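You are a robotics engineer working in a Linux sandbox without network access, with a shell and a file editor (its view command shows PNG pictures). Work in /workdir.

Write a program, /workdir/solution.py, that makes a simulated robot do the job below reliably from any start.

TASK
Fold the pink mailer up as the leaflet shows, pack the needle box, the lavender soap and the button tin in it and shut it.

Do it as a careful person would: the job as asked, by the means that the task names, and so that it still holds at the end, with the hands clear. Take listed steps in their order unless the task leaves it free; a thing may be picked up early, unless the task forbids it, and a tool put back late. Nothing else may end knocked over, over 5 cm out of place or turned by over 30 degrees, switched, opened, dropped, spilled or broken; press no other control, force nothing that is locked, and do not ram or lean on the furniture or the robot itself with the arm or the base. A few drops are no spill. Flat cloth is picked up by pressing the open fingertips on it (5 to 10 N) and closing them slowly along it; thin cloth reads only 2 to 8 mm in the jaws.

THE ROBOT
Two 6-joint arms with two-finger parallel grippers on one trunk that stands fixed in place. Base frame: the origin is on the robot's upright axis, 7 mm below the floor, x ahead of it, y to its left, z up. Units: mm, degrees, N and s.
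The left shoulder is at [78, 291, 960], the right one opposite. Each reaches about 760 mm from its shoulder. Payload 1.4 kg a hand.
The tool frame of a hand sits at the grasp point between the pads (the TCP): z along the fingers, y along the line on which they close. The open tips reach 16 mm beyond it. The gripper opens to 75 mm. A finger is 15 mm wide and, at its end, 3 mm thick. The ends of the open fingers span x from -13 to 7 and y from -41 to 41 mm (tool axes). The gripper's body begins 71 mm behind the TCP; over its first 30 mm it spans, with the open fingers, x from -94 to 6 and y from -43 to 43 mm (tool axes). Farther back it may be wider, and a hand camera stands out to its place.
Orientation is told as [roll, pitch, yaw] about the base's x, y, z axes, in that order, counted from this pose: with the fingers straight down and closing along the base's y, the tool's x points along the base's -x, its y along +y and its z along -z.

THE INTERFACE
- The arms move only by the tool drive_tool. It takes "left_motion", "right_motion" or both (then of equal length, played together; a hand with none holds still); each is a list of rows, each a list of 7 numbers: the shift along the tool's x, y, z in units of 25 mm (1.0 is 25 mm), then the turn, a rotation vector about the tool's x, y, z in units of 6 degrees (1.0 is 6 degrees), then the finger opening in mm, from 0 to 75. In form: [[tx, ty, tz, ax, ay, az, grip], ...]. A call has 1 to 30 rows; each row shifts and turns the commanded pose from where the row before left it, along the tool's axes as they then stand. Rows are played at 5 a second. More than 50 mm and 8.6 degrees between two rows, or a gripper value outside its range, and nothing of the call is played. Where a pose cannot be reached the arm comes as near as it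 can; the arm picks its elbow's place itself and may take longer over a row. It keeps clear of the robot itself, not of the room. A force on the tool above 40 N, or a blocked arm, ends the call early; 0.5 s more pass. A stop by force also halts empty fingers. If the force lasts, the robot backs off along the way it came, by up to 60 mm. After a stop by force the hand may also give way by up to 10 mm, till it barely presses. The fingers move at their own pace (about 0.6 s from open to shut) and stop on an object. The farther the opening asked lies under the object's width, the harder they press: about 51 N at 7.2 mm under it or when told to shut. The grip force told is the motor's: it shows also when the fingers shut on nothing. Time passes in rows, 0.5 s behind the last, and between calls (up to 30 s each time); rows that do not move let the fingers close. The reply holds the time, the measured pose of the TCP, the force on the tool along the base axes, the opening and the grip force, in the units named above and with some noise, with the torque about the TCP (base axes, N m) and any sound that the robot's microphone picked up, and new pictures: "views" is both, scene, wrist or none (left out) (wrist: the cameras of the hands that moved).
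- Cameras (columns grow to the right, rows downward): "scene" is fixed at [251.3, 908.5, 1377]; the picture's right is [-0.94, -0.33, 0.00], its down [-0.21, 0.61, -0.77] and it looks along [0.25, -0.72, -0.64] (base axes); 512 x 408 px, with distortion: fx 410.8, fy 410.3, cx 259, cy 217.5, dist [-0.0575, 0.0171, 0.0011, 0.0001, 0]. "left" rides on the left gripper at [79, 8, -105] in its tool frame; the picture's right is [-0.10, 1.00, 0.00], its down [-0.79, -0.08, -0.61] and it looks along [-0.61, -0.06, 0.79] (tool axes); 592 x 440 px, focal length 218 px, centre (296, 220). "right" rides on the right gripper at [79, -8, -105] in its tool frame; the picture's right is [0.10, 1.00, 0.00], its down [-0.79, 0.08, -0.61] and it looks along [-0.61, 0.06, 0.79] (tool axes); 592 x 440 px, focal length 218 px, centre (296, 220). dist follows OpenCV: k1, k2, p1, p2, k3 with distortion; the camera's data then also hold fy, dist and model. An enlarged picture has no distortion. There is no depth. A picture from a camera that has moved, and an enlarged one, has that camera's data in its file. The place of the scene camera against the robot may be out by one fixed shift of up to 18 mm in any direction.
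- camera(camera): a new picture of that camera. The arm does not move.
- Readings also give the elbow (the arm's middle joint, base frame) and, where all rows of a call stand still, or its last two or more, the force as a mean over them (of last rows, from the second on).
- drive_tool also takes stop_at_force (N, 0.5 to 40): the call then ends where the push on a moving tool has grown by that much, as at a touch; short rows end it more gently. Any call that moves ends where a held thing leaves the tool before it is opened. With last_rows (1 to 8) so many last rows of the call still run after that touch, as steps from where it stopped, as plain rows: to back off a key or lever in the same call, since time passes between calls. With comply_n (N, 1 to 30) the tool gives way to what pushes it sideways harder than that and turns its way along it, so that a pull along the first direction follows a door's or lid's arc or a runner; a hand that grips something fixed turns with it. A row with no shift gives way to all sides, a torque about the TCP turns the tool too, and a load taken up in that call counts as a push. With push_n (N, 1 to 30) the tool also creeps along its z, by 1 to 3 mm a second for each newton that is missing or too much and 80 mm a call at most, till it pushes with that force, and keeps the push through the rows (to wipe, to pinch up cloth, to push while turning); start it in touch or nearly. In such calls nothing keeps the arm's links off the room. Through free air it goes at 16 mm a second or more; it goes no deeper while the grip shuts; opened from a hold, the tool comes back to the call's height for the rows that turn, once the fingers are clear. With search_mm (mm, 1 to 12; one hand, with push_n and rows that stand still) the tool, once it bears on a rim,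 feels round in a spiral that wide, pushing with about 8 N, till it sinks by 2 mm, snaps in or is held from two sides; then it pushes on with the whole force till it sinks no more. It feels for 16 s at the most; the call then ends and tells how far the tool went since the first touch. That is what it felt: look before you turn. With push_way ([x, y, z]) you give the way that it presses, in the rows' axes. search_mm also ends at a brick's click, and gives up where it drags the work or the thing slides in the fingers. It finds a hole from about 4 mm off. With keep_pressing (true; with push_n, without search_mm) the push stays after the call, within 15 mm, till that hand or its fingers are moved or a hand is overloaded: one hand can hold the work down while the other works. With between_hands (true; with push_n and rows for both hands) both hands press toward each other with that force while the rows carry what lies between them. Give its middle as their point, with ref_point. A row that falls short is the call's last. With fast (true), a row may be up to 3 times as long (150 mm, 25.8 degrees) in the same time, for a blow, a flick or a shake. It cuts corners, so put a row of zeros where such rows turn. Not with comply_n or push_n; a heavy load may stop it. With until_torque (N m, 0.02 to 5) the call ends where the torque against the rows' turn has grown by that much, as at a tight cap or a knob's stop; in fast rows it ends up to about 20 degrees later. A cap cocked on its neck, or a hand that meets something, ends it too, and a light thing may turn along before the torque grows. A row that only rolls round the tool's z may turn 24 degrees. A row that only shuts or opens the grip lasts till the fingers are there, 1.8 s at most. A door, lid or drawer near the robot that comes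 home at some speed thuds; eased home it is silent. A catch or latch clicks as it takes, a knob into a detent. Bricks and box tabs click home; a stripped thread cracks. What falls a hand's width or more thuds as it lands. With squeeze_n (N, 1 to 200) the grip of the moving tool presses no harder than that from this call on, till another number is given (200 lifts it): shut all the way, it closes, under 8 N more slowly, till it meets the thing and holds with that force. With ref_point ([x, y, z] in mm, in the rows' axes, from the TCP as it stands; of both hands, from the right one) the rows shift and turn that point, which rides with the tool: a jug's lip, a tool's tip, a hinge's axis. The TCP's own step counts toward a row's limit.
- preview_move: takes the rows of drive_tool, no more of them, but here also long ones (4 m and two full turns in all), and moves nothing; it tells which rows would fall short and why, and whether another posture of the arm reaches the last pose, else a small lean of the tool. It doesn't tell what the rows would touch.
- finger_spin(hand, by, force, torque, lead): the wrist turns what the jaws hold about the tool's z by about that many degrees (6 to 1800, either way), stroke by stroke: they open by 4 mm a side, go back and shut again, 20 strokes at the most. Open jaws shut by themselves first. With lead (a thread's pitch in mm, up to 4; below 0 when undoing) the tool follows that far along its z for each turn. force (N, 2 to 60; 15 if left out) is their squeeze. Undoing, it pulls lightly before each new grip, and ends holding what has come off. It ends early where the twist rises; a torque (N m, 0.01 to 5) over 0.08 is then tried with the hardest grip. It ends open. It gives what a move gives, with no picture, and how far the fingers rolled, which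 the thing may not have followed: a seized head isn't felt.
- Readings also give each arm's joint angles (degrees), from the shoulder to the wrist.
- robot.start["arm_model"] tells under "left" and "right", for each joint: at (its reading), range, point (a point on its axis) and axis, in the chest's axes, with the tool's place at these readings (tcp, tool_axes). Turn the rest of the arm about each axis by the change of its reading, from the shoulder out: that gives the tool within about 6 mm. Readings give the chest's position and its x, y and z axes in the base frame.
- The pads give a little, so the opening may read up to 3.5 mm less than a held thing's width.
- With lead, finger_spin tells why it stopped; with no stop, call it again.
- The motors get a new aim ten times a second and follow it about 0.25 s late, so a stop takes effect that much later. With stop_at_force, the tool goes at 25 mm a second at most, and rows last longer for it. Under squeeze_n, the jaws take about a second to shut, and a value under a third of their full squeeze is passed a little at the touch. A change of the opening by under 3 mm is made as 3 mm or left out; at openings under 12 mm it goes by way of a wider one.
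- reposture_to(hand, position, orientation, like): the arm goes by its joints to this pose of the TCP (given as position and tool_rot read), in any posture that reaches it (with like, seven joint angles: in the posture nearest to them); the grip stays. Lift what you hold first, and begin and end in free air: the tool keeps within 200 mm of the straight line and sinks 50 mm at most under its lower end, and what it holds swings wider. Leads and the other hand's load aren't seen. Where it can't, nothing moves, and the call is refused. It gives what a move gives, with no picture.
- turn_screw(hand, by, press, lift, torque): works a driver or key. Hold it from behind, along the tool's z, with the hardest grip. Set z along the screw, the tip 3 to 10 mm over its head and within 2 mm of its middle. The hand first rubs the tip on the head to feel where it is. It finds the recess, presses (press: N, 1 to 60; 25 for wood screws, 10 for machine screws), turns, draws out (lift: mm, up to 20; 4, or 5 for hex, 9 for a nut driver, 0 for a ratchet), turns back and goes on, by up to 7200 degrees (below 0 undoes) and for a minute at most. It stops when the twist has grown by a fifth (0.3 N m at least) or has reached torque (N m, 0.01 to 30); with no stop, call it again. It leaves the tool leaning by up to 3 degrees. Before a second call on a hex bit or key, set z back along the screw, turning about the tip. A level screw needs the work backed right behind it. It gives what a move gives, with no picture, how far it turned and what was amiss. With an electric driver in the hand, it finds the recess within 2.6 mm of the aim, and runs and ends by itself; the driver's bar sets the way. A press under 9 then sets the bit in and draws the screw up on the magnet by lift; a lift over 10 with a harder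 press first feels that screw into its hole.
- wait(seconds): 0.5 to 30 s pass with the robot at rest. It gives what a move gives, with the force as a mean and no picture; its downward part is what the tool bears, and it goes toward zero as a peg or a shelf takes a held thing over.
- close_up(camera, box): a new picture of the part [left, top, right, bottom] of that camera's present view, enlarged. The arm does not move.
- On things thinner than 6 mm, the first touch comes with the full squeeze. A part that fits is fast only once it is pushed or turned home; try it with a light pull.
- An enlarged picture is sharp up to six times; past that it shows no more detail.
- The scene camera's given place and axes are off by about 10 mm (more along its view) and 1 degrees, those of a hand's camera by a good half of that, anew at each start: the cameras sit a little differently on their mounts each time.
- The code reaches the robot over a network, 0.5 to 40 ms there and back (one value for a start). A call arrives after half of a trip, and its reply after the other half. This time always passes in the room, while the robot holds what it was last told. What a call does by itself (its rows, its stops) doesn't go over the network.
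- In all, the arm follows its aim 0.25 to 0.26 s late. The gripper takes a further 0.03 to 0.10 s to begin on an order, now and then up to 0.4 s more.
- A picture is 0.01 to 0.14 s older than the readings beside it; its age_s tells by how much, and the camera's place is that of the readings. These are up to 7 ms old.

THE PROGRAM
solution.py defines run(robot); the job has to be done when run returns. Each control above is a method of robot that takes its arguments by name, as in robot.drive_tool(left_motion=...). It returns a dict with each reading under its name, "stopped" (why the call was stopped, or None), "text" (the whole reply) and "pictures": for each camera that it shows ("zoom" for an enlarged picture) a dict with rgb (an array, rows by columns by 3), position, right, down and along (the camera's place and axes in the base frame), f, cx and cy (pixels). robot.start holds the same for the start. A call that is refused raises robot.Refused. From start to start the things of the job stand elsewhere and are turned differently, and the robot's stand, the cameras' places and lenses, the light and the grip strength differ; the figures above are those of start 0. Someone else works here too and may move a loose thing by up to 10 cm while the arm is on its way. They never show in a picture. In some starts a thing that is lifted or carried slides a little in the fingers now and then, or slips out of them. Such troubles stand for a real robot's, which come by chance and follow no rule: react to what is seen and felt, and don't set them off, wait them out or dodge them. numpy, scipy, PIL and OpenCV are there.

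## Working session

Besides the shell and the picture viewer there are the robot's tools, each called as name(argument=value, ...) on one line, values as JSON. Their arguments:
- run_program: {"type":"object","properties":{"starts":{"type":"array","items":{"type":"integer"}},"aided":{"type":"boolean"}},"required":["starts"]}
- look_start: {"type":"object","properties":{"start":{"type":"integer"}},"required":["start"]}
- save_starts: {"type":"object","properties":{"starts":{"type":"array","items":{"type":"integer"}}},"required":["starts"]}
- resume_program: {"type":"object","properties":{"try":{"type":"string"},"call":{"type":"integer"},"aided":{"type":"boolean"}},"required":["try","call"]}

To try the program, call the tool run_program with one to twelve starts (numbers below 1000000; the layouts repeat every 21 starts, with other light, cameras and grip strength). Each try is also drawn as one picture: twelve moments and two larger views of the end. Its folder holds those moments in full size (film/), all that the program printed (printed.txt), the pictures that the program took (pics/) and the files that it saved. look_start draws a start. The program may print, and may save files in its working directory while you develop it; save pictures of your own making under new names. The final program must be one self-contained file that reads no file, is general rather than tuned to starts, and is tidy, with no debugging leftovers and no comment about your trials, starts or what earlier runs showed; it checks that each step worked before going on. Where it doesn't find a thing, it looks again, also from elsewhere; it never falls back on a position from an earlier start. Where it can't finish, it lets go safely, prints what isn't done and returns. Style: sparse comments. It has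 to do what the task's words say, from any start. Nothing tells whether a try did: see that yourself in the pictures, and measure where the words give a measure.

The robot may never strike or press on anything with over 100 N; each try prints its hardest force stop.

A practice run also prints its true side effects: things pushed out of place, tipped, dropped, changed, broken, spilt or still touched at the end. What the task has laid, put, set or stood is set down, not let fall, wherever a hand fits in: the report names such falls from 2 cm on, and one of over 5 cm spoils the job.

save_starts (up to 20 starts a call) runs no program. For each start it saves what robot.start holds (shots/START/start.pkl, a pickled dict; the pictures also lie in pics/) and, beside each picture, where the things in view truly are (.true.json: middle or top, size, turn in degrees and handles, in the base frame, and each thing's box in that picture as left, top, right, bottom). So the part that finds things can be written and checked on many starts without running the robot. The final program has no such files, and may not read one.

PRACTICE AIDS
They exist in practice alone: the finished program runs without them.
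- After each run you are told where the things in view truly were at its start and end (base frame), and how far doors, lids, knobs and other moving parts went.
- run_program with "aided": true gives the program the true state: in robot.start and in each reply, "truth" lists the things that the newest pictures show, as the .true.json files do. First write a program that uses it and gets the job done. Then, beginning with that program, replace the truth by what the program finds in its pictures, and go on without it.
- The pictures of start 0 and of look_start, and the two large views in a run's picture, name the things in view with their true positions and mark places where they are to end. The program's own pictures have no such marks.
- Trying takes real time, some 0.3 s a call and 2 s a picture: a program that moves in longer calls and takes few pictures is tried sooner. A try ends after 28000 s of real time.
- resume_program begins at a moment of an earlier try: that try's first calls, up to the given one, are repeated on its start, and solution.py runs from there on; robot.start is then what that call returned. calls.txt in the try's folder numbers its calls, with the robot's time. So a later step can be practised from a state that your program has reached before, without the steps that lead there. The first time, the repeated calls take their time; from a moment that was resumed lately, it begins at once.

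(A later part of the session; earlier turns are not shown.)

```bash
cd /workdir && cat src/40_vision.py src/42_table.py
```

```text
# ---------------------------------------------------------------- seeing

class View:
    """A picture with its camera."""

    def __init__(self, picture, rig, arm=None):
        self.arm, self.rig = arm, rig
        self.rgb = np.asarray(picture['rgb'])
        self.size = vec(self.rgb.shape[1], self.rgb.shape[0])
        self.f = vec(picture['f'], picture.get('fy', picture['f']))
        self.middle = vec(picture['cx'], picture['cy']) - 0.5
        if 'dist' in picture:
            lens = np.array([[self.f[0], 0, self.middle[0]], [0, self.f[1], self.middle[1]], [0, 0, 1]])
            self.rgb = cv2.undistort(self.rgb, lens, np.asarray(picture['dist'], float))
        axes = Rotation.from_matrix(np.array([picture[k] for k in ('right', 'down', 'along')]).T).as_matrix()
        self.told = np.array(picture['position'], float), axes
        self.postures = {each: each.q.copy() for each in rig.arms}
        self.widths = [each.width for each in rig.arms]
        if arm:
            if not hasattr(arm, 'camera'):
                tip, tool = arm.reading
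                arm.camera = (self.told[0] - tip) @ tool, tool.T @ axes
            tool = axes @ arm.camera[1].T
            self.postures[arm] = solve(arm.side, self.told[0] - tool @ arm.camera[0], tool)[0]
        red, green, blue = np.moveaxis(np.log(cv2.GaussianBlur(self.rgb.astype(np.float32), (0, 0), 0.8) + 4), 2, 0)
        self.tones = np.dstack([red + blue - 2 * green, red - blue, red])  # pinkness, warmth, brightness
        self.place()

    def place(self, slip=np.zeros(6)):
        """Work out the camera's true pose; slip is a further small shift and turn of it."""
        if self.arm:
            point, axes, _ = chain(self.arm.side, self.postures[self.arm] + self.arm.offsets)
            self.hand = point + slip[:3], turn(slip[3:]) @ axes
            self.eye = self.hand[0] + self.hand[1] @ (self.arm.camera[0] + self.arm.mount[:3])
            self.axes = self.hand[1] @ turn(self.arm.mount[3:]) @ self.arm.camera[1]
        else:
            mount = self.rig.scene_mount + slip * 0.3
            self.eye, self.axes = self.told[0] + mount[:3], turn(mount[3:]) @ self.told[1]

    def project(self, points):
        seen = (points - self.eye) @ self.axes
        return seen[..., :2] / np.maximum(seen[..., 2:], 1e-3) * self.f + self.middle

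    def rays(self, pixels):
        flat = (np.asarray(pixels, float) - self.middle) / self.f
        return np.concatenate([flat, np.ones(flat.shape[:-1] + (1,))], -1) @ self.axes.T

    def ground(self, pixels, height):
        rays = self.rays(pixels)
        return self.eye + rays * (height - self.eye[2]) / np.minimum(rays[..., 2:], -1e-3)

    def within(self, pixels, margin=2):
        return ((pixels >= margin) & (pixels <= self.size - 1 - margin)).all(-1)

    def sample(self, pixels):
        """The tones at a two-dimensional array of pixels."""
        pixels = np.clip(pixels, -9, 2000).astype(np.float32)
        return cv2.remap(self.tones, pixels[..., 0], pixels[..., 1], cv2.INTER_LINEAR,
                         borderMode=cv2.BORDER_REPLICATE)

    def robot(self):
        """Where the robot's own parts are in the picture."""
        mask = np.zeros(self.rgb.shape[:2], np.uint8)
        for (arm, q), width in zip(self.postures.items(), self.widths):
            own = arm is self.arm
            rims = (balls(arm.side, q + arm.offsets, width)[:, None]
                    + (BALL_RADIUS[:, None, None] + (2 if own else 9)) * (self.axes[:, :2] @ COMPASS[:, ::3]).T)
            for part in np.split(rims, BALL_GROUPS)[:3 if own else None]:
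                part = part[(part - self.eye) @ self.axes[:, 2] > 15]
                if len(part):
                    cv2.fillConvexPoly(mask, cv2.convexHull(self.project(part).astype(np.int32)), 1)
        return mask

    def votes(self):
        """For each pixel, whether it speaks for the mailer (1), against it (-1) or neither."""
        pink, warm, bright = np.moveaxis(self.tones, 2, 0)
        plain = (abs(pink + 0.1) < 0.2) & (warm > -0.1) & (bright > 4.2)
        return (is_pink(self.tones).astype(np.float32) - plain) * (self.robot == 0)

    def clear(self, pixels):
        """Which pixels lie in the picture and are not covered by the robot."""
        columns, rows = np.moveaxis(np.clip(pixels + 0.5, 0, self.size - 1).astype(int), -1, 0)
        return self.within(pixels) & (self.robot[rows, columns] == 0)


def is_pink(tones):
    return (abs(tones[..., 0] - 0.47) < 0.28) & (abs(tones[..., 1] - 0.35) < 0.35) & (tones[..., 2] > 3.8)


def is_wood(tones):
    return (tones[..., 0] < 0.03) & (tones[..., 1] > 0.15) & (tones[..., 2] > 4.4)


def fingertips(view):
    """The pixels of the two open fingers' ends."""
    found = []
    for x, y in view.project(view.hand[0] + (TIP_MARKS - TIP) @ view.hand[1].T).astype(int):
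        patch = view.rgb[y - 30:y + 45, x - 36:x + 36].max(2).astype(np.float32)
        patch = cv2.resize(cv2.GaussianBlur(patch, (0, 0), 0.6), None, fx=4, fy=4, interpolation=cv2.INTER_CUBIC)
        dark, light = np.percentile(patch[-60:], 10), np.median(patch[:150])
        labels = ndimage.label(ndimage.binary_opening(patch < (dark + light) / 2, np.ones((7, 7))))[0]
        if light < dark + 50 or not labels[-1].any():
            return None
        rows, columns = np.nonzero(labels == np.bincount(labels[-1][labels[-1] > 0]).argmax())
        end = rows <= rows.min() + 6
        found.append([(columns[end].mean() + 0.5) / 4 - 0.5 + x - 36, rows.min() / 4 - 0.5 + y - 30])
    return np.array(found)


def visible_rims(view, mailer):
    """The panels' rim points that a picture should show.

    Gives their panels, flat places, pixels, outward normals and px per mm, and whether the pink ends there.
    """
    turns, shifts = mailer.placements()
    creased = abs(turns[:, :, 2] @ turns[:, :, 2].T)[EDGE_PANEL, EDGE_NEIGHBOUR % 255] < 0.9
    turns, shifts = turns[EDGE_PANEL], shifts[EDGE_PANEL]
    points = shifts + np.einsum('nij,nj->ni', turns, EDGE_POINT)
    outward, face, sight = np.einsum('nij,nj->ni', turns, EDGE_OUTWARD), turns[:, :, 2], view.eye - points
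    near, depth = np.sign((sight * face).sum(1, keepdims=True)) * CARD / 2, -sight @ view.axes[:, 2]
    pixels, scale = view.project(points + face * near), view.f[0] / np.maximum(depth, 1)
    normal = near * np.cross(np.cross(face, outward), sight) @ view.axes[:, :2]
    normal /= np.linalg.norm(normal, axis=1, keepdims=True) + 1e-9
    use = np.nonzero((depth > 30) & view.clear(pixels) & (EDGE_CUT | creased))[0]
    use = use[mailer.cast(view.eye, view.rays(pixels[use])) > depth[use] + (face * near)[use] @ view.axes[:, 2] - 1.5]
    beside = pixels[use] + normal[use] * np.maximum(4 * scale[use, None], 3)
    ends = (EDGE_CUT & (CARD * scale * (sight * outward).sum(1) > depth))[use] | np.isinf(mailer.cast(view.eye, view.rays(beside)))
    return EDGE_PANEL[use], (EDGE_POINT + Z * near)[use], pixels[use], normal[use], scale[use], ends


def match_edges(view, mailer, reach):
    """Pair rim points with edges up to reach mm away: panels, flat places, pixels, normals; and the panels of all."""
    panels, flat, pixels, normal, scale, ends = visible_rims(view, mailer)
    if not len(panels):
        return panels, flat, pixels, normal, panels
    span = np.clip(reach * scale, 2, 70)
    steps = np.arange(-int(span.max()) - 3, int(span.max()) + 4)
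    line = pixels[:, None] + normal[:, None] * steps[:, None]
    tones = view.sample(line)
    (pink, _, bright), card = np.moveaxis(tones, 2, 0), is_pink(tones)
    change = np.where(ends[:, None], pink[:, :-2] - pink[:, 2:], abs(bright[:, :-2] - bright[:, 2:]) * (reach < 7))
    before, here, after = change[:, :-2], change[:, 1:-1], change[:, 2:]
    bare = (np.minimum(pink[:, 3:-1], pink[:, 4:]) < 0.22) & (bright[:, 4:] > bright[:, :-4] - 0.6)
    edge = ((here > 0.07) & (here >= before) & (here > after) & card[:, :-4] & view.clear(line)[:, 4:]
            & np.where(ends[:, None], bare, card[:, 4:]))
    away = np.where(edge, abs(steps[2:-2]), np.inf)
    hit = away.min(1) <= span
    best = hit, away.argmin(1)[hit]
    offset = steps[best[1] + 2] + (after - before)[best] / (2 * (2 * here - before - after)[best])
    return panels[hit], flat[hit], pixels[hit] + normal[hit] * offset[:, None], normal[hit], panels


def edge_errors(view, placements, match):
    panel, flat, found, normal, _ = match
    points = placements[1][panel] + np.einsum('nij,nj->ni', placements[0][panel], flat)
    return ((view.project(points) - found) * normal).sum(1) * min(1, 500 / view.f[0])


def improve(errors, values, prior, spread, tolerance):
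    """Robust Gauss-Newton steps on pixel errors, held to a prior; returns the values and their spread."""
    free = np.nonzero(spread)[0]
    base = errors(values)
    slope = np.stack([errors(values + 0.02 * np.eye(len(values))[i]) - base for i in free], 1) / 0.02
    hold, step = np.diag(spread[free] ** -2.0), np.zeros(len(free))
    for _ in range(5):
        weight = 0.25 / (tolerance ** 2 + (base + slope @ step) ** 2)
        normal = slope.T @ (slope * weight[:, None]) + hold
        step = np.linalg.solve(normal, hold @ (prior - values)[free] - slope.T @ (base * weight))
    values, spread = values.copy(), spread.copy()
    values[free] += step
    spread[free] = np.sqrt(np.diag(np.linalg.inv(normal)))
    errors(values)
    return values, spread


def table_grid(height, cell):
    x, y = np.meshgrid(np.arange(0, 1000, cell), np.arange(-750, 850, cell), indexing='ij')
    return np.dstack([x, y, np.full(x.shape, height)]).astype(float)


def find_blank(views, height, cell=8):
    """Search the whole table for the flat blank; returns it and the share of it that was seen."""
    grid = table_grid(height, cell)
    votes = np.zeros(grid.shape[:2], np.float32)
    for view in views:
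        pixels = view.project(grid)
        tones = view.sample(pixels)
        votes += view.within(pixels) * (is_pink(tones).astype(np.float32) - is_wood(tones))
    half = 330 // cell
    votes = np.pad(np.clip(votes, -1, 1), half)
    around = np.dstack(np.meshgrid(*[np.arange(-half, half + 1) * cell] * 2, indexing='ij'))
    best = (-np.inf, None)
    for yaw in range(-270, 90, 3):
        spot = np.clip(around @ turn(Z * yaw)[:2, :2] * 2 + 700, 0, 1399).astype(int)
        shape = CHART[spot[..., 1], spot[..., 0]] < 255
        pattern = 2.0 * shape - ndimage.binary_dilation(shape, iterations=3)
        _, score, _, (j, i) = cv2.minMaxLoc(cv2.matchTemplate(votes, pattern.astype(np.float32), cv2.TM_CCORR))
        if score / abs(pattern).sum() > best[0]:
            best = score / abs(pattern).sum(), Mailer([*grid[i, j], yaw, 0] + [0] * len(CREASES))
    return best[1], best[0]


def calibrate(rig, views, blank):
    """Fit the joints' offsets, the cameras' mounts and the flat blank's place to pictures of the blank."""
    marks = {}
    for arm in rig.arms:
        own = [view for view in views if view.arm is arm]
        seen = [tips for tips in map(fingertips, own) if tips is not None]
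        if not seen:
            raise Trouble(f'the {arm.side} camera does not show its fingertips')
        marks[own[0]] = np.median(seen, 0)

    def apply(values):
        blank.state[:4], rig.scene_mount = values[:4], values[4:10]
        for arm, part in zip(rig.arms, values[10:].reshape(2, 2, 6)):
            arm.offsets, arm.mount = part
        for view in views:
            view.place()

    def errors(values):
        apply(values)
        placements = blank.placements()
        tips = [(view.project(view.hand[0] + (TIP_MARKS - TIP) @ view.hand[1].T) - pixels).ravel()
                for view, pixels in marks.items()]
        return np.concatenate(tips * 150 + [edge_errors(view, placements, match) for view, match in zip(views, matches)])

    prior = np.r_[blank.state[:4], np.zeros(30)]
    spread = np.r_[30, 30, 12, 5, [12] * 3, [1] * 3, ([0.6] * 3 + [1.2] * 2 + [2] + [4] * 3 + [0.5] * 3) * 2] / 3
    values = prior
    for reach in (0, 40, 40, 25, 25, 15, 10, 6, 6):
        matches = [match_edges(view, blank, reach) for view in views] if reach else []
        values = improve(errors, values, prior, spread, max(reach / 5, 1.5))[0]
    return np.median(abs(errors(values)[1200:])), sum(len(m[0]) for m in matches) / sum(len(m[4]) for m in matches)


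# ---------------------------------------------------------------- following the mailer

def cover(views, mailer):
    """The mm2 of pink that a state of the mailer accounts for in some pictures, less those that it wrongly hides."""
    turns, shifts = mailer.placements()
    outlines = [shift + panel[3] @ axes[:, :2].T for panel, axes, shift in zip(PANELS.values(), turns, shifts)]
    corners, ends = np.vstack(outlines), np.cumsum([len(outline) for outline in outlines[:-1]])
    score = -300 * max(mailer.table - 2 - corners[:, 2].min(), 0)
    for view in views:
        mask = np.zeros(view.votes.shape, np.uint8)
        for outline in np.split(np.clip(view.project(corners) * 8, -3e4, 3e4).astype(np.int32), ends):
            cv2.fillPoly(mask, [outline], 1, shift=3)
        score += (cv2.mean(view.votes, mask)[0] * cv2.countNonZero(mask)
                  * (np.linalg.norm(view.eye - mailer.at(0, 0, 50)) / view.f[0]) ** 2)
    return score


def rims(views, mailer):
    """For each panel, how many points of its rim are found in some pictures, and how many are missed."""
    found, missed = np.zeros((2, len(NAMES)))
    for view in views:
        panels, _, pixels, _, due = match_edges(view, mailer, 3)
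        spacing = 4 * view.f[0] / np.linalg.norm(view.eye - mailer.centre)
        np.add.at(found, panels, 1 / np.maximum(1 - distance.cdist(pixels, pixels) / spacing, 0).sum(1))
        missed += np.bincount(due, minlength=len(NAMES)) - np.bincount(panels, minlength=len(NAMES))
    return found, missed


def agreement(views, mailer):
    found, missed = rims(views, mailer)
    return cover(views, mailer) + 25 * found.sum() - 15 * missed.sum()


def slid(views, mailer):
    """The mailer in the nearby pose in which it covers the most pink."""
    for step in 40, 20, 10, 5:
        moves = np.vstack([0 * Z, np.eye(3), -np.eye(3)]) * [step, step, step / 3]
        while best := np.argmax([cover(views, mailer.moved(*mailer.pose + move)) - 30 * step * move.any() for move in moves]):
            mailer = mailer.moved(*mailer.pose + moves[best])
    return mailer


def swung(views, mailer, crease, doubt):
    """The mailer with one crease at the angle that agrees best with some pictures."""
    changes = [change for change in range(-180, 181, 5) if -60 < mailer[crease] + change < 135 or not change]
    shapes = [mailer.folded({crease: mailer[crease] + change}) for change in changes]
    return shapes[np.argmax([agreement(views, shape) - doubt * abs(change) ** 0.5 for shape, change in zip(shapes, changes)])]


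def fitted(views, mailer, spread):
    """The mailer fitted to the rims in some pictures, given how far each crease may be off."""
    size, slips = len(mailer.state), np.ones((len(views), 6))

    def errors(values):
        for i, slip in enumerate(values[size:].reshape(-1, 6)):
            if (slip != slips[i]).any():
                slips[i] = slip
                views[i].place(slip)
        return np.concatenate([[], *[edge_errors(view, placements(*values[:size]), match) for view, match in zip(views, matches)]])

    values = prior = np.r_[mailer.state, np.zeros(slips.size)]
    spread, matches = np.r_[10, 10, 0, 5, 0, spread, ([1.3] * 3 + [0.3] * 3) * len(views)], []
    errors(values)
    for reach in 14, 9, 6, 4, 3:
        matches = [match_edges(view, Mailer(values[:size]), reach) for view in views]
        values = improve(errors, values, prior, spread, max(reach / 5, 0.8))[0]
    return Mailer(values[:size])


def follow(views, shapes, worked):
    """Fit some likely states of the mailer to pictures, taken after work on some creases.

    Returns the best fit and the share of its rims that is found.
    """
    fits = []
    for shape in shapes:
        spread = {crease: 7 if crease in worked else 3 if abs(shape[crease]) > 4 else 0.7 for crease in CREASES}
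        spread.update({('top', side): 1 for side in (-1, 1)} | dict.fromkeys(shape.latched(), 0))
        shape = slid(views, shape)
        for doubted in [], worked, CREASES:
            found, missed = rims(views, shape)
            for crease in (crease for crease in doubted if spread[crease] and 'top' not in crease):
                if doubted is worked or missed[NAMES.index(crease)] > 2 + found[NAMES.index(crease)] / 2:
                    shape = swung(views, shape, crease, 30 if crease in worked else 80)
            shape = fitted(views, shape, list(spread.values()))
        shape = shape.folded(shape.latched())
        fits.append((agreement(views, shape) - 200 * bool(fits), shape, *map(sum, rims(views, shape))))
    _, shape, found, missed = max(fits, key=lambda fit: fit[0])
    return shape, found / (found + missed + 10)

# ---------------------------------------------------------------- the table and the things on it

CELL, BOARD = 4, 8.0
COMPASS = np.array([heading(angle)[:2] for angle in range(0, 360, 15)]).T


def cells(points):
    return tuple(np.moveaxis(np.clip((points[..., :2] + [0, 750]) / CELL + 0.5, 0, [249, 399]).astype(int), -1, 0))


class Table:
    """The table top: where it ends, where the low board lies on it and where anything tall stands."""

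    def __init__(self, views, blank, things):
        self.height, self.things = blank.table, things
        grid, shades = table_grid(self.height, CELL), []
        for view in views:
            pixels = view.project(grid)
            tones, clear = view.sample(pixels), view.clear(pixels)
            if (clear & is_wood(tones)).sum() > 2000:
                tones -= np.median(tones[clear & is_wood(tones)], 0)
                shades.append(np.ma.array(tones[..., :2], mask=np.dstack([~clear | (tones[..., 2] < -0.7)] * 2)))
        pink, warm = np.moveaxis(cv2.medianBlur(np.ma.median(np.ma.stack(shades), 0).filled(1), 5), 2, 0)
        wood, covered = (abs(pink) < 0.06) & (abs(warm - 0.05) < 0.12), blank.distance(grid) < 12
        middle = (grid[..., 0] < 480) & (abs(grid[..., 1] - 150) < 400) & ~covered
        self.offset, self.inward = front_edge(grid[middle], wood[middle])
        top = self.inland(grid) > 12
        near = np.zeros_like(top)
        for thing in things:
            thing.middle = brightest_spot(thing, views, grid[top & (grid[..., 0] < 800)] + (BOARD + 9) * Z)
            near |= np.linalg.norm(grid - thing.middle, axis=2) < 125
        taken = ndimage.binary_opening(top & ~wood & ~covered, iterations=4)
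        self.low, self.tall = (CELL * ndimage.distance_transform_edt(~chart) - 2 for chart in (
            taken, ndimage.binary_opening(taken & ~near & (grid[..., 0] > 600), iterations=4)))

    def inland(self, points):
        return points @ self.inward - self.offset

    def room(self, points):
        """How far points are from everything on the table but the mailer."""
        index = cells(points)
        gaps = np.hypot(self.low[index], np.maximum(points[..., 2] - self.height - BOARD, 0))
        for thing in self.things:
            if not thing.packed:
                gaps = np.minimum(gaps, thing.distance(points))
        return np.minimum(gaps, self.tall[index])

    def lack(self, mailer, poses):
        """By how many mm the mailer would lack room, or a stand for its floor, in each of some poses."""
        def placed(points):
            return points @ np.swapaxes(spin(Z, poses[..., 2]), -1, -2) + poses[..., None, :] * [1, 1, 0]

        turns, shifts = (each[EDGE_PANEL[::5]] for each in mailer.moved(0, 0, 0).placements())
        outline = shifts + np.einsum('nij,nj->ni', turns, EDGE_POINT[::5])
        feet = np.array([(u, v, 0) for u in (-80, 80) for v in (-50, 50)])
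        return np.maximum(15 - self.room(placed(outline)).min(-1), 20 - self.inland(placed(feet)).min(-1))


def front_edge(spots, wood):
    """The line that best parts the wood from what lies before it: its offset and the way across it."""
    lines = []
    for way in map(heading, range(-35, 36)):
        counts, marks = np.histogram(spots @ way, 200, (-200, 600), weights=2.0 * wood - 1)
        lines += zip(np.cumsum(counts), marks[1:], itertools.repeat(way))
    return min(lines, key=lambda line: line[0])[1:]


def brightest_spot(thing, views, spots):
    """Of some spots, the one round which a thing's colour is seen the most."""
    votes = np.zeros((250, 400))
    for view in views:
        pixels = view.project(spots)
        seen = view.within(pixels)
        columns, rows = pixels[seen].round().astype(int).T
        votes[cells(spots[seen])] += thing.colour(*view.tones[rows, columns].T)
    return spots[ndimage.gaussian_filter(votes, 5)[cells(spots)].argmax()]


def outline_of(thing, view, within):
    """How far the patch of a thing's colour near its last place reaches in each direction of a picture."""
    mask = cv2.morphologyEx(thing.colour(*np.moveaxis(view.tones, 2, 0)).astype(np.uint8), cv2.MORPH_CLOSE, np.ones((5, 5)))
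    best = 0.45, None
    for contour in cv2.findContours(mask, cv2.RETR_EXTERNAL, cv2.CHAIN_APPROX_SIMPLE)[0]:
        pixels = cv2.convexHull(contour)[:, 0]
        ground = view.ground(pixels, thing.middle[2])
        share = cv2.contourArea(ground[:, :2].astype(np.float32)) / thing.size[:2].prod()
        if best[0] < share < 2.2 and np.linalg.norm(ground.mean(0) - thing.middle) < within and view.within(pixels).all():
            best = share, (pixels @ COMPASS).max(0) + 1.6
    return best[1]


def locate(thing, views, within):
    """Fit a thing's place to the pictures that show it whole and near its last place; returns whether any did."""
    def fit(outlines, spread):
        def errors(values):
            corners = values[:3] + thing.corners @ turn(Z * values[3]).T
            return np.concatenate([(view.project(corners) @ COMPASS).max(0) - reach for view, reach in outlines])

        view, reach = outlines[0]
        fits = [np.r_[view.ground(COMPASS @ reach / 12, thing.middle[2]), yaw] for yaw in range(0, 180, 15)]
        values = prior = min(fits, key=lambda each: abs(errors(each)).sum())
        for _ in range(4):
            values = improve(errors, values, prior, vec(30, 30, spread, 0 if thing.round else 30), 1.0)[0]
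        return values, np.std(errors(values)) < 1 + view.f[0] / np.linalg.norm(values[:3] - view.eye)

    outlines = [(view, outline_of(thing, view, within)) for view in views]
    outlines = [each for each in outlines if each[1] is not None and fit([each], 0)[1]]
    if outlines:
        values = fit(outlines, 1.5)[0]
        thing.middle, thing.yaw = values[:3], values[3]
    return bool(outlines)
```

```bash
cd /workdir && cat src/45_plan.py src/50_survey.py
```

```text
# ---------------------------------------------------------------- keeping clear

def hand_balls():
    """Balls that fill the shut hand: place from the fingertips, radius, finger (-1, 0, 1) and room wanted."""
    balls = []
    for finger in (-1, 1):
        for back, radius, across in ((3, 1.5, [0]), (6, 1.7, [-1]), (9, 2, [-2]), (13, 2.4, [-11, -4, 3]),
                                     (18, 2.8, [-18, -7, 3]), (25, 3.5, [-26, -12, 2]), (34, 5, [-34, -17, 1]),
                                     (45, 7, [-42, -22, -1]), (58, 10, [-58, -32, -4]), (73, 12, [-79, -42, -5])):
            balls += [(x, finger * radius, -back, radius, finger, min(back * 0.2 - 0.5, 10)) for x in across]
    balls += [(x, y, -92, 14, 0, 10) for x in (-80, -55, -30, -5) for y in (-29, 0, 29)]
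    balls += [(-42, 0, -back, 32, 0, 12) for back in (125, 155)]
    balls += [(x, 0, -128, 10, 0, 10) for x in (10, 30, 50)] + [(84, 0, -131, 23, 0, 10)]
    return np.array(balls, float)


def all_attitudes():
    leans = [turn(heading(around) * tilt) for tilt in range(0, 101, 10)
             for around in np.linspace(0, 360, max(4 * round(6.4 * sin(tilt) + 0.45), 1), endpoint=False)]
    return (np.array(leans)[:, None] @ DOWN @ spin(Z, np.arange(0, 360, 15))).reshape(-1, 3, 3)


def pinching(normal, play=(0,)):
    """Attitudes that close along a way, give or take some degrees of tilt."""
    first = np.roll(attitude(normal, Z + 0.001 * X), -1, 1)
    both = np.array([first, first @ spin(Z, 180)])
    return (both[:, None, None] @ spin(Y, np.arange(0, 360, 5))[:, None] @ spin(X, vec(*play))).reshape(-1, 3, 3)


HAND, PALM_EDGE = hand_balls(), vec(8, 0, -87)
BALL_RADIUS = np.r_[HAND[:, 3], 34, 40, 54, 52, 50, 48, 47, 47, 42, 42, 42, 50]
BALL_ROOM = np.r_[HAND[:, 5], [14] * 12]
BALL_GROUPS = [24, 48, 62, 66, 68, 74]  # finger, finger, palm, camera, wrist, forearm, upper arm
BULKY, COARSE = BALL_RADIUS > 6, (BALL_RADIUS > 11) | (BALL_RADIUS < 1.6)
ATTITUDES = all_attitudes()
PLATE = vec(60, 0, 873), vec(125, 425, 22)


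def balls(side, q, grip):
    tip, axes, joints = chain(side, q)
    hand = tip[..., None, :] + (HAND[:, :3] + np.outer(HAND[:, 4], Y) * grip / 2) @ np.swapaxes(axes, -1, -2)
    (shoulder, _), (elbow, across), (cuff, _), (wrist, motor) = joints[1:5]
    crook = elbow + 0.06 * (cuff - elbow) + 0.22 * np.cross(cuff - elbow, across)
    links = [wrist, wrist + 64 * motor, *np.linspace(crook, cuff, 6), *np.linspace(shoulder, elbow, 5)[1:]]
    return np.concatenate([hand, np.stack(links, -2)], -2)


def leaning(side, q, push):
    """The posture to command for a push: the robot keeps that one, too, clear of itself."""
    return q + np.degrees(torques(side, q, push) / STIFFNESS) * (1 + GEAR_LOSS)


def sweep(arm, path):
    """The arm's balls along a path, as it goes and as it is commanded."""
    postures = []
    for point in (point for point in path if 'alone' not in point):
        for q in point['q'], leaning(arm.side, point['q'], point.get('push', 0 * Z)):
            if not postures or span(np.array(postures), q).min() > 4:
                postures.append(q)
    return list(balls(arm.side, np.array(postures), 20))


def jostling(points, others):
    """By how many mm an arm's balls are too near to the robot's plate or to the other arm's."""
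    points, radius = points[..., COARSE, :], BALL_RADIUS[COARSE]
    gaps = box_distance(points, *PLATE) + 6
    for other in others:
        apart = distance.cdist(other[COARSE], points.reshape(-1, 3)) - radius[:, None]
        gaps = np.minimum(gaps, apart.min(0).reshape(gaps.shape))
    return (20 + radius - gaps).max(-1) * 1.5


class Planner:
    """Finds postures and paths that keep the hands clear of the mailer, the table's things and each other."""

    def __init__(self, rig, table):
        self.rig, self.table = rig, table
        self.chance = np.random.default_rng(0)

    def body(self, arm):
        return [balls(arm.side, solve(arm.side, *pose)[0], arm.grip) for pose in (arm.aim, arm.command)]

    def crowding(self, arm, q, grip, shapes, others, touch=(), least=0):
        """By how many mm each posture lacks the room it wants."""
        points = balls(arm.side, q, grip)
        gaps = np.minimum(points[..., 2] - self.table.height + 2, self.table.room(points))
        for shape in shapes:
            gaps = np.minimum(gaps, shape.distance(points, touch))
            if touch:
                gaps[..., BULKY] = np.minimum(gaps[..., BULKY], shape.distance(points[..., BULKY, :]) + 8)
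        gaps[..., 0] -= arm.load
        return np.maximum((np.maximum(BALL_ROOM, least) + BALL_RADIUS - gaps).max(-1), jostling(points, others))

    def hindrance(self, arm, q, grip, point, others):
        """The cost of some postures at a stroke's point, from the room they lack and from how far they yield."""
        shapes = [] if 'hug' in point else [point['shape'], *point.get('later', ())]
        lack = self.crowding(arm, q + arm.offsets, grip, shapes, others, point.get('touch', ()), point.get('room', 0))
        cost = np.zeros(len(q))
        fair = lack < 14
        if 'push' in point and fair.any():
            command = leaning(arm.side, q[fair], point['push'])
            lack[fair] = np.maximum(lack[fair], jostling(balls(arm.side, command, grip), others))
            over = np.maximum(np.maximum(JOINT_LOW - command, command - JOINT_HIGH) + 2, 0).sum(1)
            cost[fair] = (span(command, q[fair]) / 8) ** 2 + over ** 2
        return cost + np.maximum(lack, 0) ** 2 / 2

    def stroke(self, arm, points, others=(), limit=90):
        """Choose the hand's attitude at each point of a stroke; returns its cost and its waypoints.

        A point names at (a place, or a function of the attitudes) and the mailer's shape by then. It may
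        name the attitudes allowed (options), a cost of them (wish) and the panels that the fingers may touch.
        """
        layers, grip = [], 0
        for point in points:
            grip = point.get('grip', grip)
            axes = point.get('options', point['shape'].axes @ ATTITUDES)
            cost = point.get('wish', lambda _: 0)(axes) + np.zeros(len(axes))
            axes, cost = axes[cost < 25], cost[cost < 25]
            at = point['at'](axes) if callable(point['at']) else np.tile(point['at'], (len(axes), 1))
            q, slack = arm.joints_for(at, axes)
            cost += point.get('toll', 0) + 3 / np.maximum(slack - 2, 0.1) + (q[:, 4] / 75) ** 8 + ('wary' in point) * beyond(-slack, -9, 2.5)
            borne = (at[:, 2] > self.table.height + 5) | (self.table.inland(at) > 15)
            at, axes, q, cost = (values[borne & (slack > 3.5)] for values in (at, axes, q, cost))
            before = np.zeros(len(q), int)
            if layers:
                _, last_axes, last_q, last_cost, _ = layers[-1]
                last_axes = point.get('turned', np.eye(3)) @ last_axes
                change = 12 * point.get('steady', 1) * (3 - axes.reshape(-1, 9) @ last_axes.reshape(-1, 9).T)
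                change += last_cost + 99 * (abs(q[:, 5:] - last_q[:, 5]) > point.get('roll', 70))
                before, cost = change.argmin(1), cost + change.min(1)
            order, enough = np.argsort(cost), limit
            for first in range(0, len(order), 100):
                batch = order[first:first + 100]
                if cost[batch[0]] < enough:
                    cost[batch] += self.hindrance(arm, q[batch], grip, point, () if 'alone' in point else others)
                    enough = min(enough, cost[batch].min() + (0.01 if point is points[-1] else 20))
            if not (cost < enough).any():
                return np.inf, None
            layers.append([values[cost < enough] for values in (at, axes, q + arm.offsets, cost, before)])
        path, index = [], layers[-1][3].argmin()
        for point, (at, axes, q, _, before) in zip(points[::-1], layers[::-1]):
            path.insert(0, dict(point, at=at[index], axes=axes[index], q=q[index]))
            index = before[index]
        return layers[-1][3].min(), path

    def route(self, arm, goal, mailer, grip=None):
        """Waypoints through free air from the arm's aim to a posture."""
        ends, others = np.array([solve(arm.side, *arm.aim)[0], goal]), self.body(self.rig.other(arm))
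        grip = arm.grip if grip is None else grip
        tight = self.crowding(arm, ends, grip, [mailer], others, least=10)

        def free(a, b):
            q = np.linspace(a, b, int(span(a, b).max() / 1.6) + 2)
            allowed = np.maximum((tight + 1 - span(q[..., None, :], ends) / 2).max(-1), -3) + leeway
            return (self.crowding(arm, q, grip, [mailer], others, least=10) <= allowed).all(0)

        for leeway in 0, 7:
            stops, trail = [ends[0]], self.connect(arm.side, ends, free)
            if trail:
                break
        else:
            raise Trouble('a hand finds no free way')
        while trail:
            reached = max(i for i, stop in enumerate(trail) if i == 0 or free(stops[-1], stop))
            stops, trail = stops + [trail[reached]], trail[reached + 1:]
        postures = np.vstack([np.linspace(a, b, int(span(a, b) / 6.5) + 2)[1:] for a, b in zip(stops, stops[1:])])
        tips, tools, _ = chain(arm.side, postures)
        steps = np.clip(tips[:, 2] - self.table.height, 6, 22 if arm.load else 45)
        return ([dict(grip=grip, rows=4)] * int(abs(grip - arm.grip) > 10)
                + [dict(at=at, axes=axes, step=step, push=0 * Z, grip=grip) for at, axes, step in zip(tips, tools, steps)])

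    def connect(self, side, ends, free):
        """Grow a tree of free moves from each end till they meet; returns the postures after the first."""
        trees = [[[end]] for end in ends]
        for growth in range(45):
            tips = [np.array([branch[-1] for branch in tree]) for tree in trees]
            gaps = span(tips[0][:, None], tips[1])
            lengths = gaps + span(tips[0], ends[0])[:, None] + span(tips[1], ends[1])
            order = np.argsort(lengths if growth < 2 else gaps * self.chance.uniform(0.4, 1, gaps.shape), axis=None)
            for first in range(0, min(len(order), 60 if growth < 2 else 6), 6):
                near, far = np.unravel_index(order[first:first + 6], gaps.shape)
                for i in np.nonzero(free(tips[0][near], tips[1][far]))[0]:
                    return trees[0][near[i]][1:] + trees[1][far[i]][::-1]
            for tree, nodes in zip(trees, tips):
                parents, grown = self.sprouts(nodes, ends) if growth else sidesteps(side, nodes[0])
                tree += [tree[parents[i]] + [grown[i]] for i in np.nonzero(free(nodes[parents], grown))[0][:10]]
        return None

    def sprouts(self, nodes, ends):
        lures = ends.mean(0) + [0, -15, 0, 0, 0, 0] + self.chance.normal(0, [25, 20, 25, 35, 35, 45], (25, 6))
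        lures = np.clip(lures, np.maximum(JOINT_LOW + 6, [-180, -180, 35, -180, -180, -180]), JOINT_HIGH - 6)
        parents = span(lures[:, None], nodes).argmin(1)
        share = self.chance.uniform(4, 22, 25) / span(lures, nodes[parents])
        return parents, nodes[parents] + (lures - nodes[parents]) * np.minimum(share, 1)[:, None]


def sidesteps(side, q):
    """A posture, and those with the hand drawn back, raised or shifted from it without being turned."""
    tip, axes, _ = chain(side, q)
    shifts = [0 * Z, -50 * axes[:, 2], -100 * axes[:, 2], 45 * Z, 100 * Z,
              *[90 * heading(angle) + 20 * Z for angle in range(90, 271, 45)]]
    postures, slack = solve(side, tip + np.array(shifts), np.tile(axes, (len(shifts), 1, 1)))
    postures = postures[slack >= min(slack[0], 5)]
    return np.zeros(len(postures), int), postures


def span(a, b):
    """The length of a move between two postures, in weighted degrees."""
    return np.linalg.norm((a - b) * [1.3, 1.2, 1.1, 0.9, 0.9, 0.9], axis=-1)


# ---------------------------------------------------------------- getting to know the place

USUAL_TABLE = 742.0
EYE, GAZE = vec(81, 0, -121), vec(-0.4, 0, 0.92)
PARKED = {'left': vec(25, 5, 95, 70, 0, 0), 'right': vec(-25, 5, 95, 70, 0, 0)}


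def by_joints(arm, q):
    """Waypoints from the arm's aim to a posture, straight in its joints."""
    start = solve(arm.side, *arm.aim)[0]
    count = int(abs((q - start) * [2, 2, 2, 1.2, 1.2, 1]).max() / 5.5) + 2
    return [dict(zip(('at', 'axes'), chain(arm.side, each)[:2]), step=40) for each in np.linspace(start, q, count)[1:]]


def lookouts(arm, target, count):
    """Postures, as unlike as can be, from which the hand's camera looks down on a target."""
    swing = np.clip(bearing(target - SHOULDER[arm.side]), -45, 45)
    q = np.random.default_rng(0).uniform([swing - 45, -10, 40, 0, -40, -95], [swing + 45, 60, 125, 82, 40, 95], (30000, 6))
    tip, axes, joints = chain(arm.side, q)
    eye, gaze = tip + axes @ EYE, axes @ GAZE
    safe = ((gaze[:, 2] < -0.6) & (abs(tip[:, 2] - target[2] - 215) < 85) & (eye[:, 2] - target[2] > 200)
            & (abs(np.stack([tip, eye])[..., 0] - 385) < 155).all(0) & (joints[4][0][:, 0] < 540)
            & (tip[:, 1] * np.sign(SHOULDER[arm.side][1]) > -120))
    miss = np.linalg.norm(eye + gaze * (target[2] - eye[:, 2:]) / gaze[:, 2:] - target, axis=1)[safe]
    found = q[safe][np.argsort(np.maximum(miss, 90), kind='stable')[:120]]
    chosen = [found[0]]
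    while len(chosen) < count:
        gaps = np.linalg.norm((found[:, None] - chosen) * [1.5, 1.5, 1, 1, 1, 0.5], axis=2)
        chosen.append(found[gaps.min(1).argmax()])
    return sorted(chosen, key=lambda each: each[5])


def tour(rig, arm, postures):
    """Take a picture from each of some postures, learning on the way how the joints lag."""
    views, ways, errors = [], [], []
    for q in postures:
        rig.move(arm, *by_joints(arm, q), dict(rows=2))
        ways.append(arm.way)
        errors.append(arm.joints_for(*arm.aim)[0] - arm.q)
        views.append(rig.view(arm))
    arm.lag += (np.array(ways) * errors).sum(0) / (len(ways) + 3)
    arm.sag += np.sum(errors, 0) / (len(ways) + 5)
    rig.move(arm, *by_joints(arm, PARKED[arm.side]))
    return views


def discover(rig):
    """Find the flat blank, from more places if need be."""
    views = [rig.view(), *map(rig.view, rig.arms)]
    rig.move_together({arm: by_joints(arm, PARKED[arm.side]) for arm in rig.arms})
    for arm in None, *rig.arms:
        views += tour(rig, arm, lookouts(arm, vec(420, arm.tip[1] / 2, USUAL_TABLE), 3)) if arm else [rig.view()]
        blank, seen = find_blank(views, USUAL_TABLE)
        if seen > 0.55:
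            return blank
    raise Trouble('the mailer is not to be seen')


def survey(rig, blank, things, count):
    """Calibrate both arms and all cameras on the flat blank, and chart the table round it."""
    views = [rig.view()]
    for arm in rig.arms:
        views += tour(rig, arm, lookouts(arm, blank.at(0, 60, 0), count))
    postures = [arm.joints_for(*arm.aim)[0] for arm in rig.arms]
    error, seen = calibrate(rig, views, blank)
    print('   calibrate %.2f %.2f' % (error, seen))  # DEBUG
    for arm, q in zip(rig.arms, postures):
        arm.aim = chain(arm.side, q + arm.offsets)[:2]
    if error > 1.3 or seen < 0.6:
        raise Trouble('the pictures of the mailer do not agree')
    Table(views, blank, things)
    for x, y in np.median([thing.middle[:2] for thing in things], 0), (500, -100), (400, -400), (450, 450):
        arm = rig.left if y > 200 else rig.right
        views += tour(rig, arm, lookouts(arm, vec(x, y, blank.table), 3))
        table = Table(views, blank, things)
        if all([locate(thing, views[2 * count + 1:], 60) for thing in things]):
            table.views = views  # DEBUG
            return table
    raise Trouble('not all three things are to be seen')
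```

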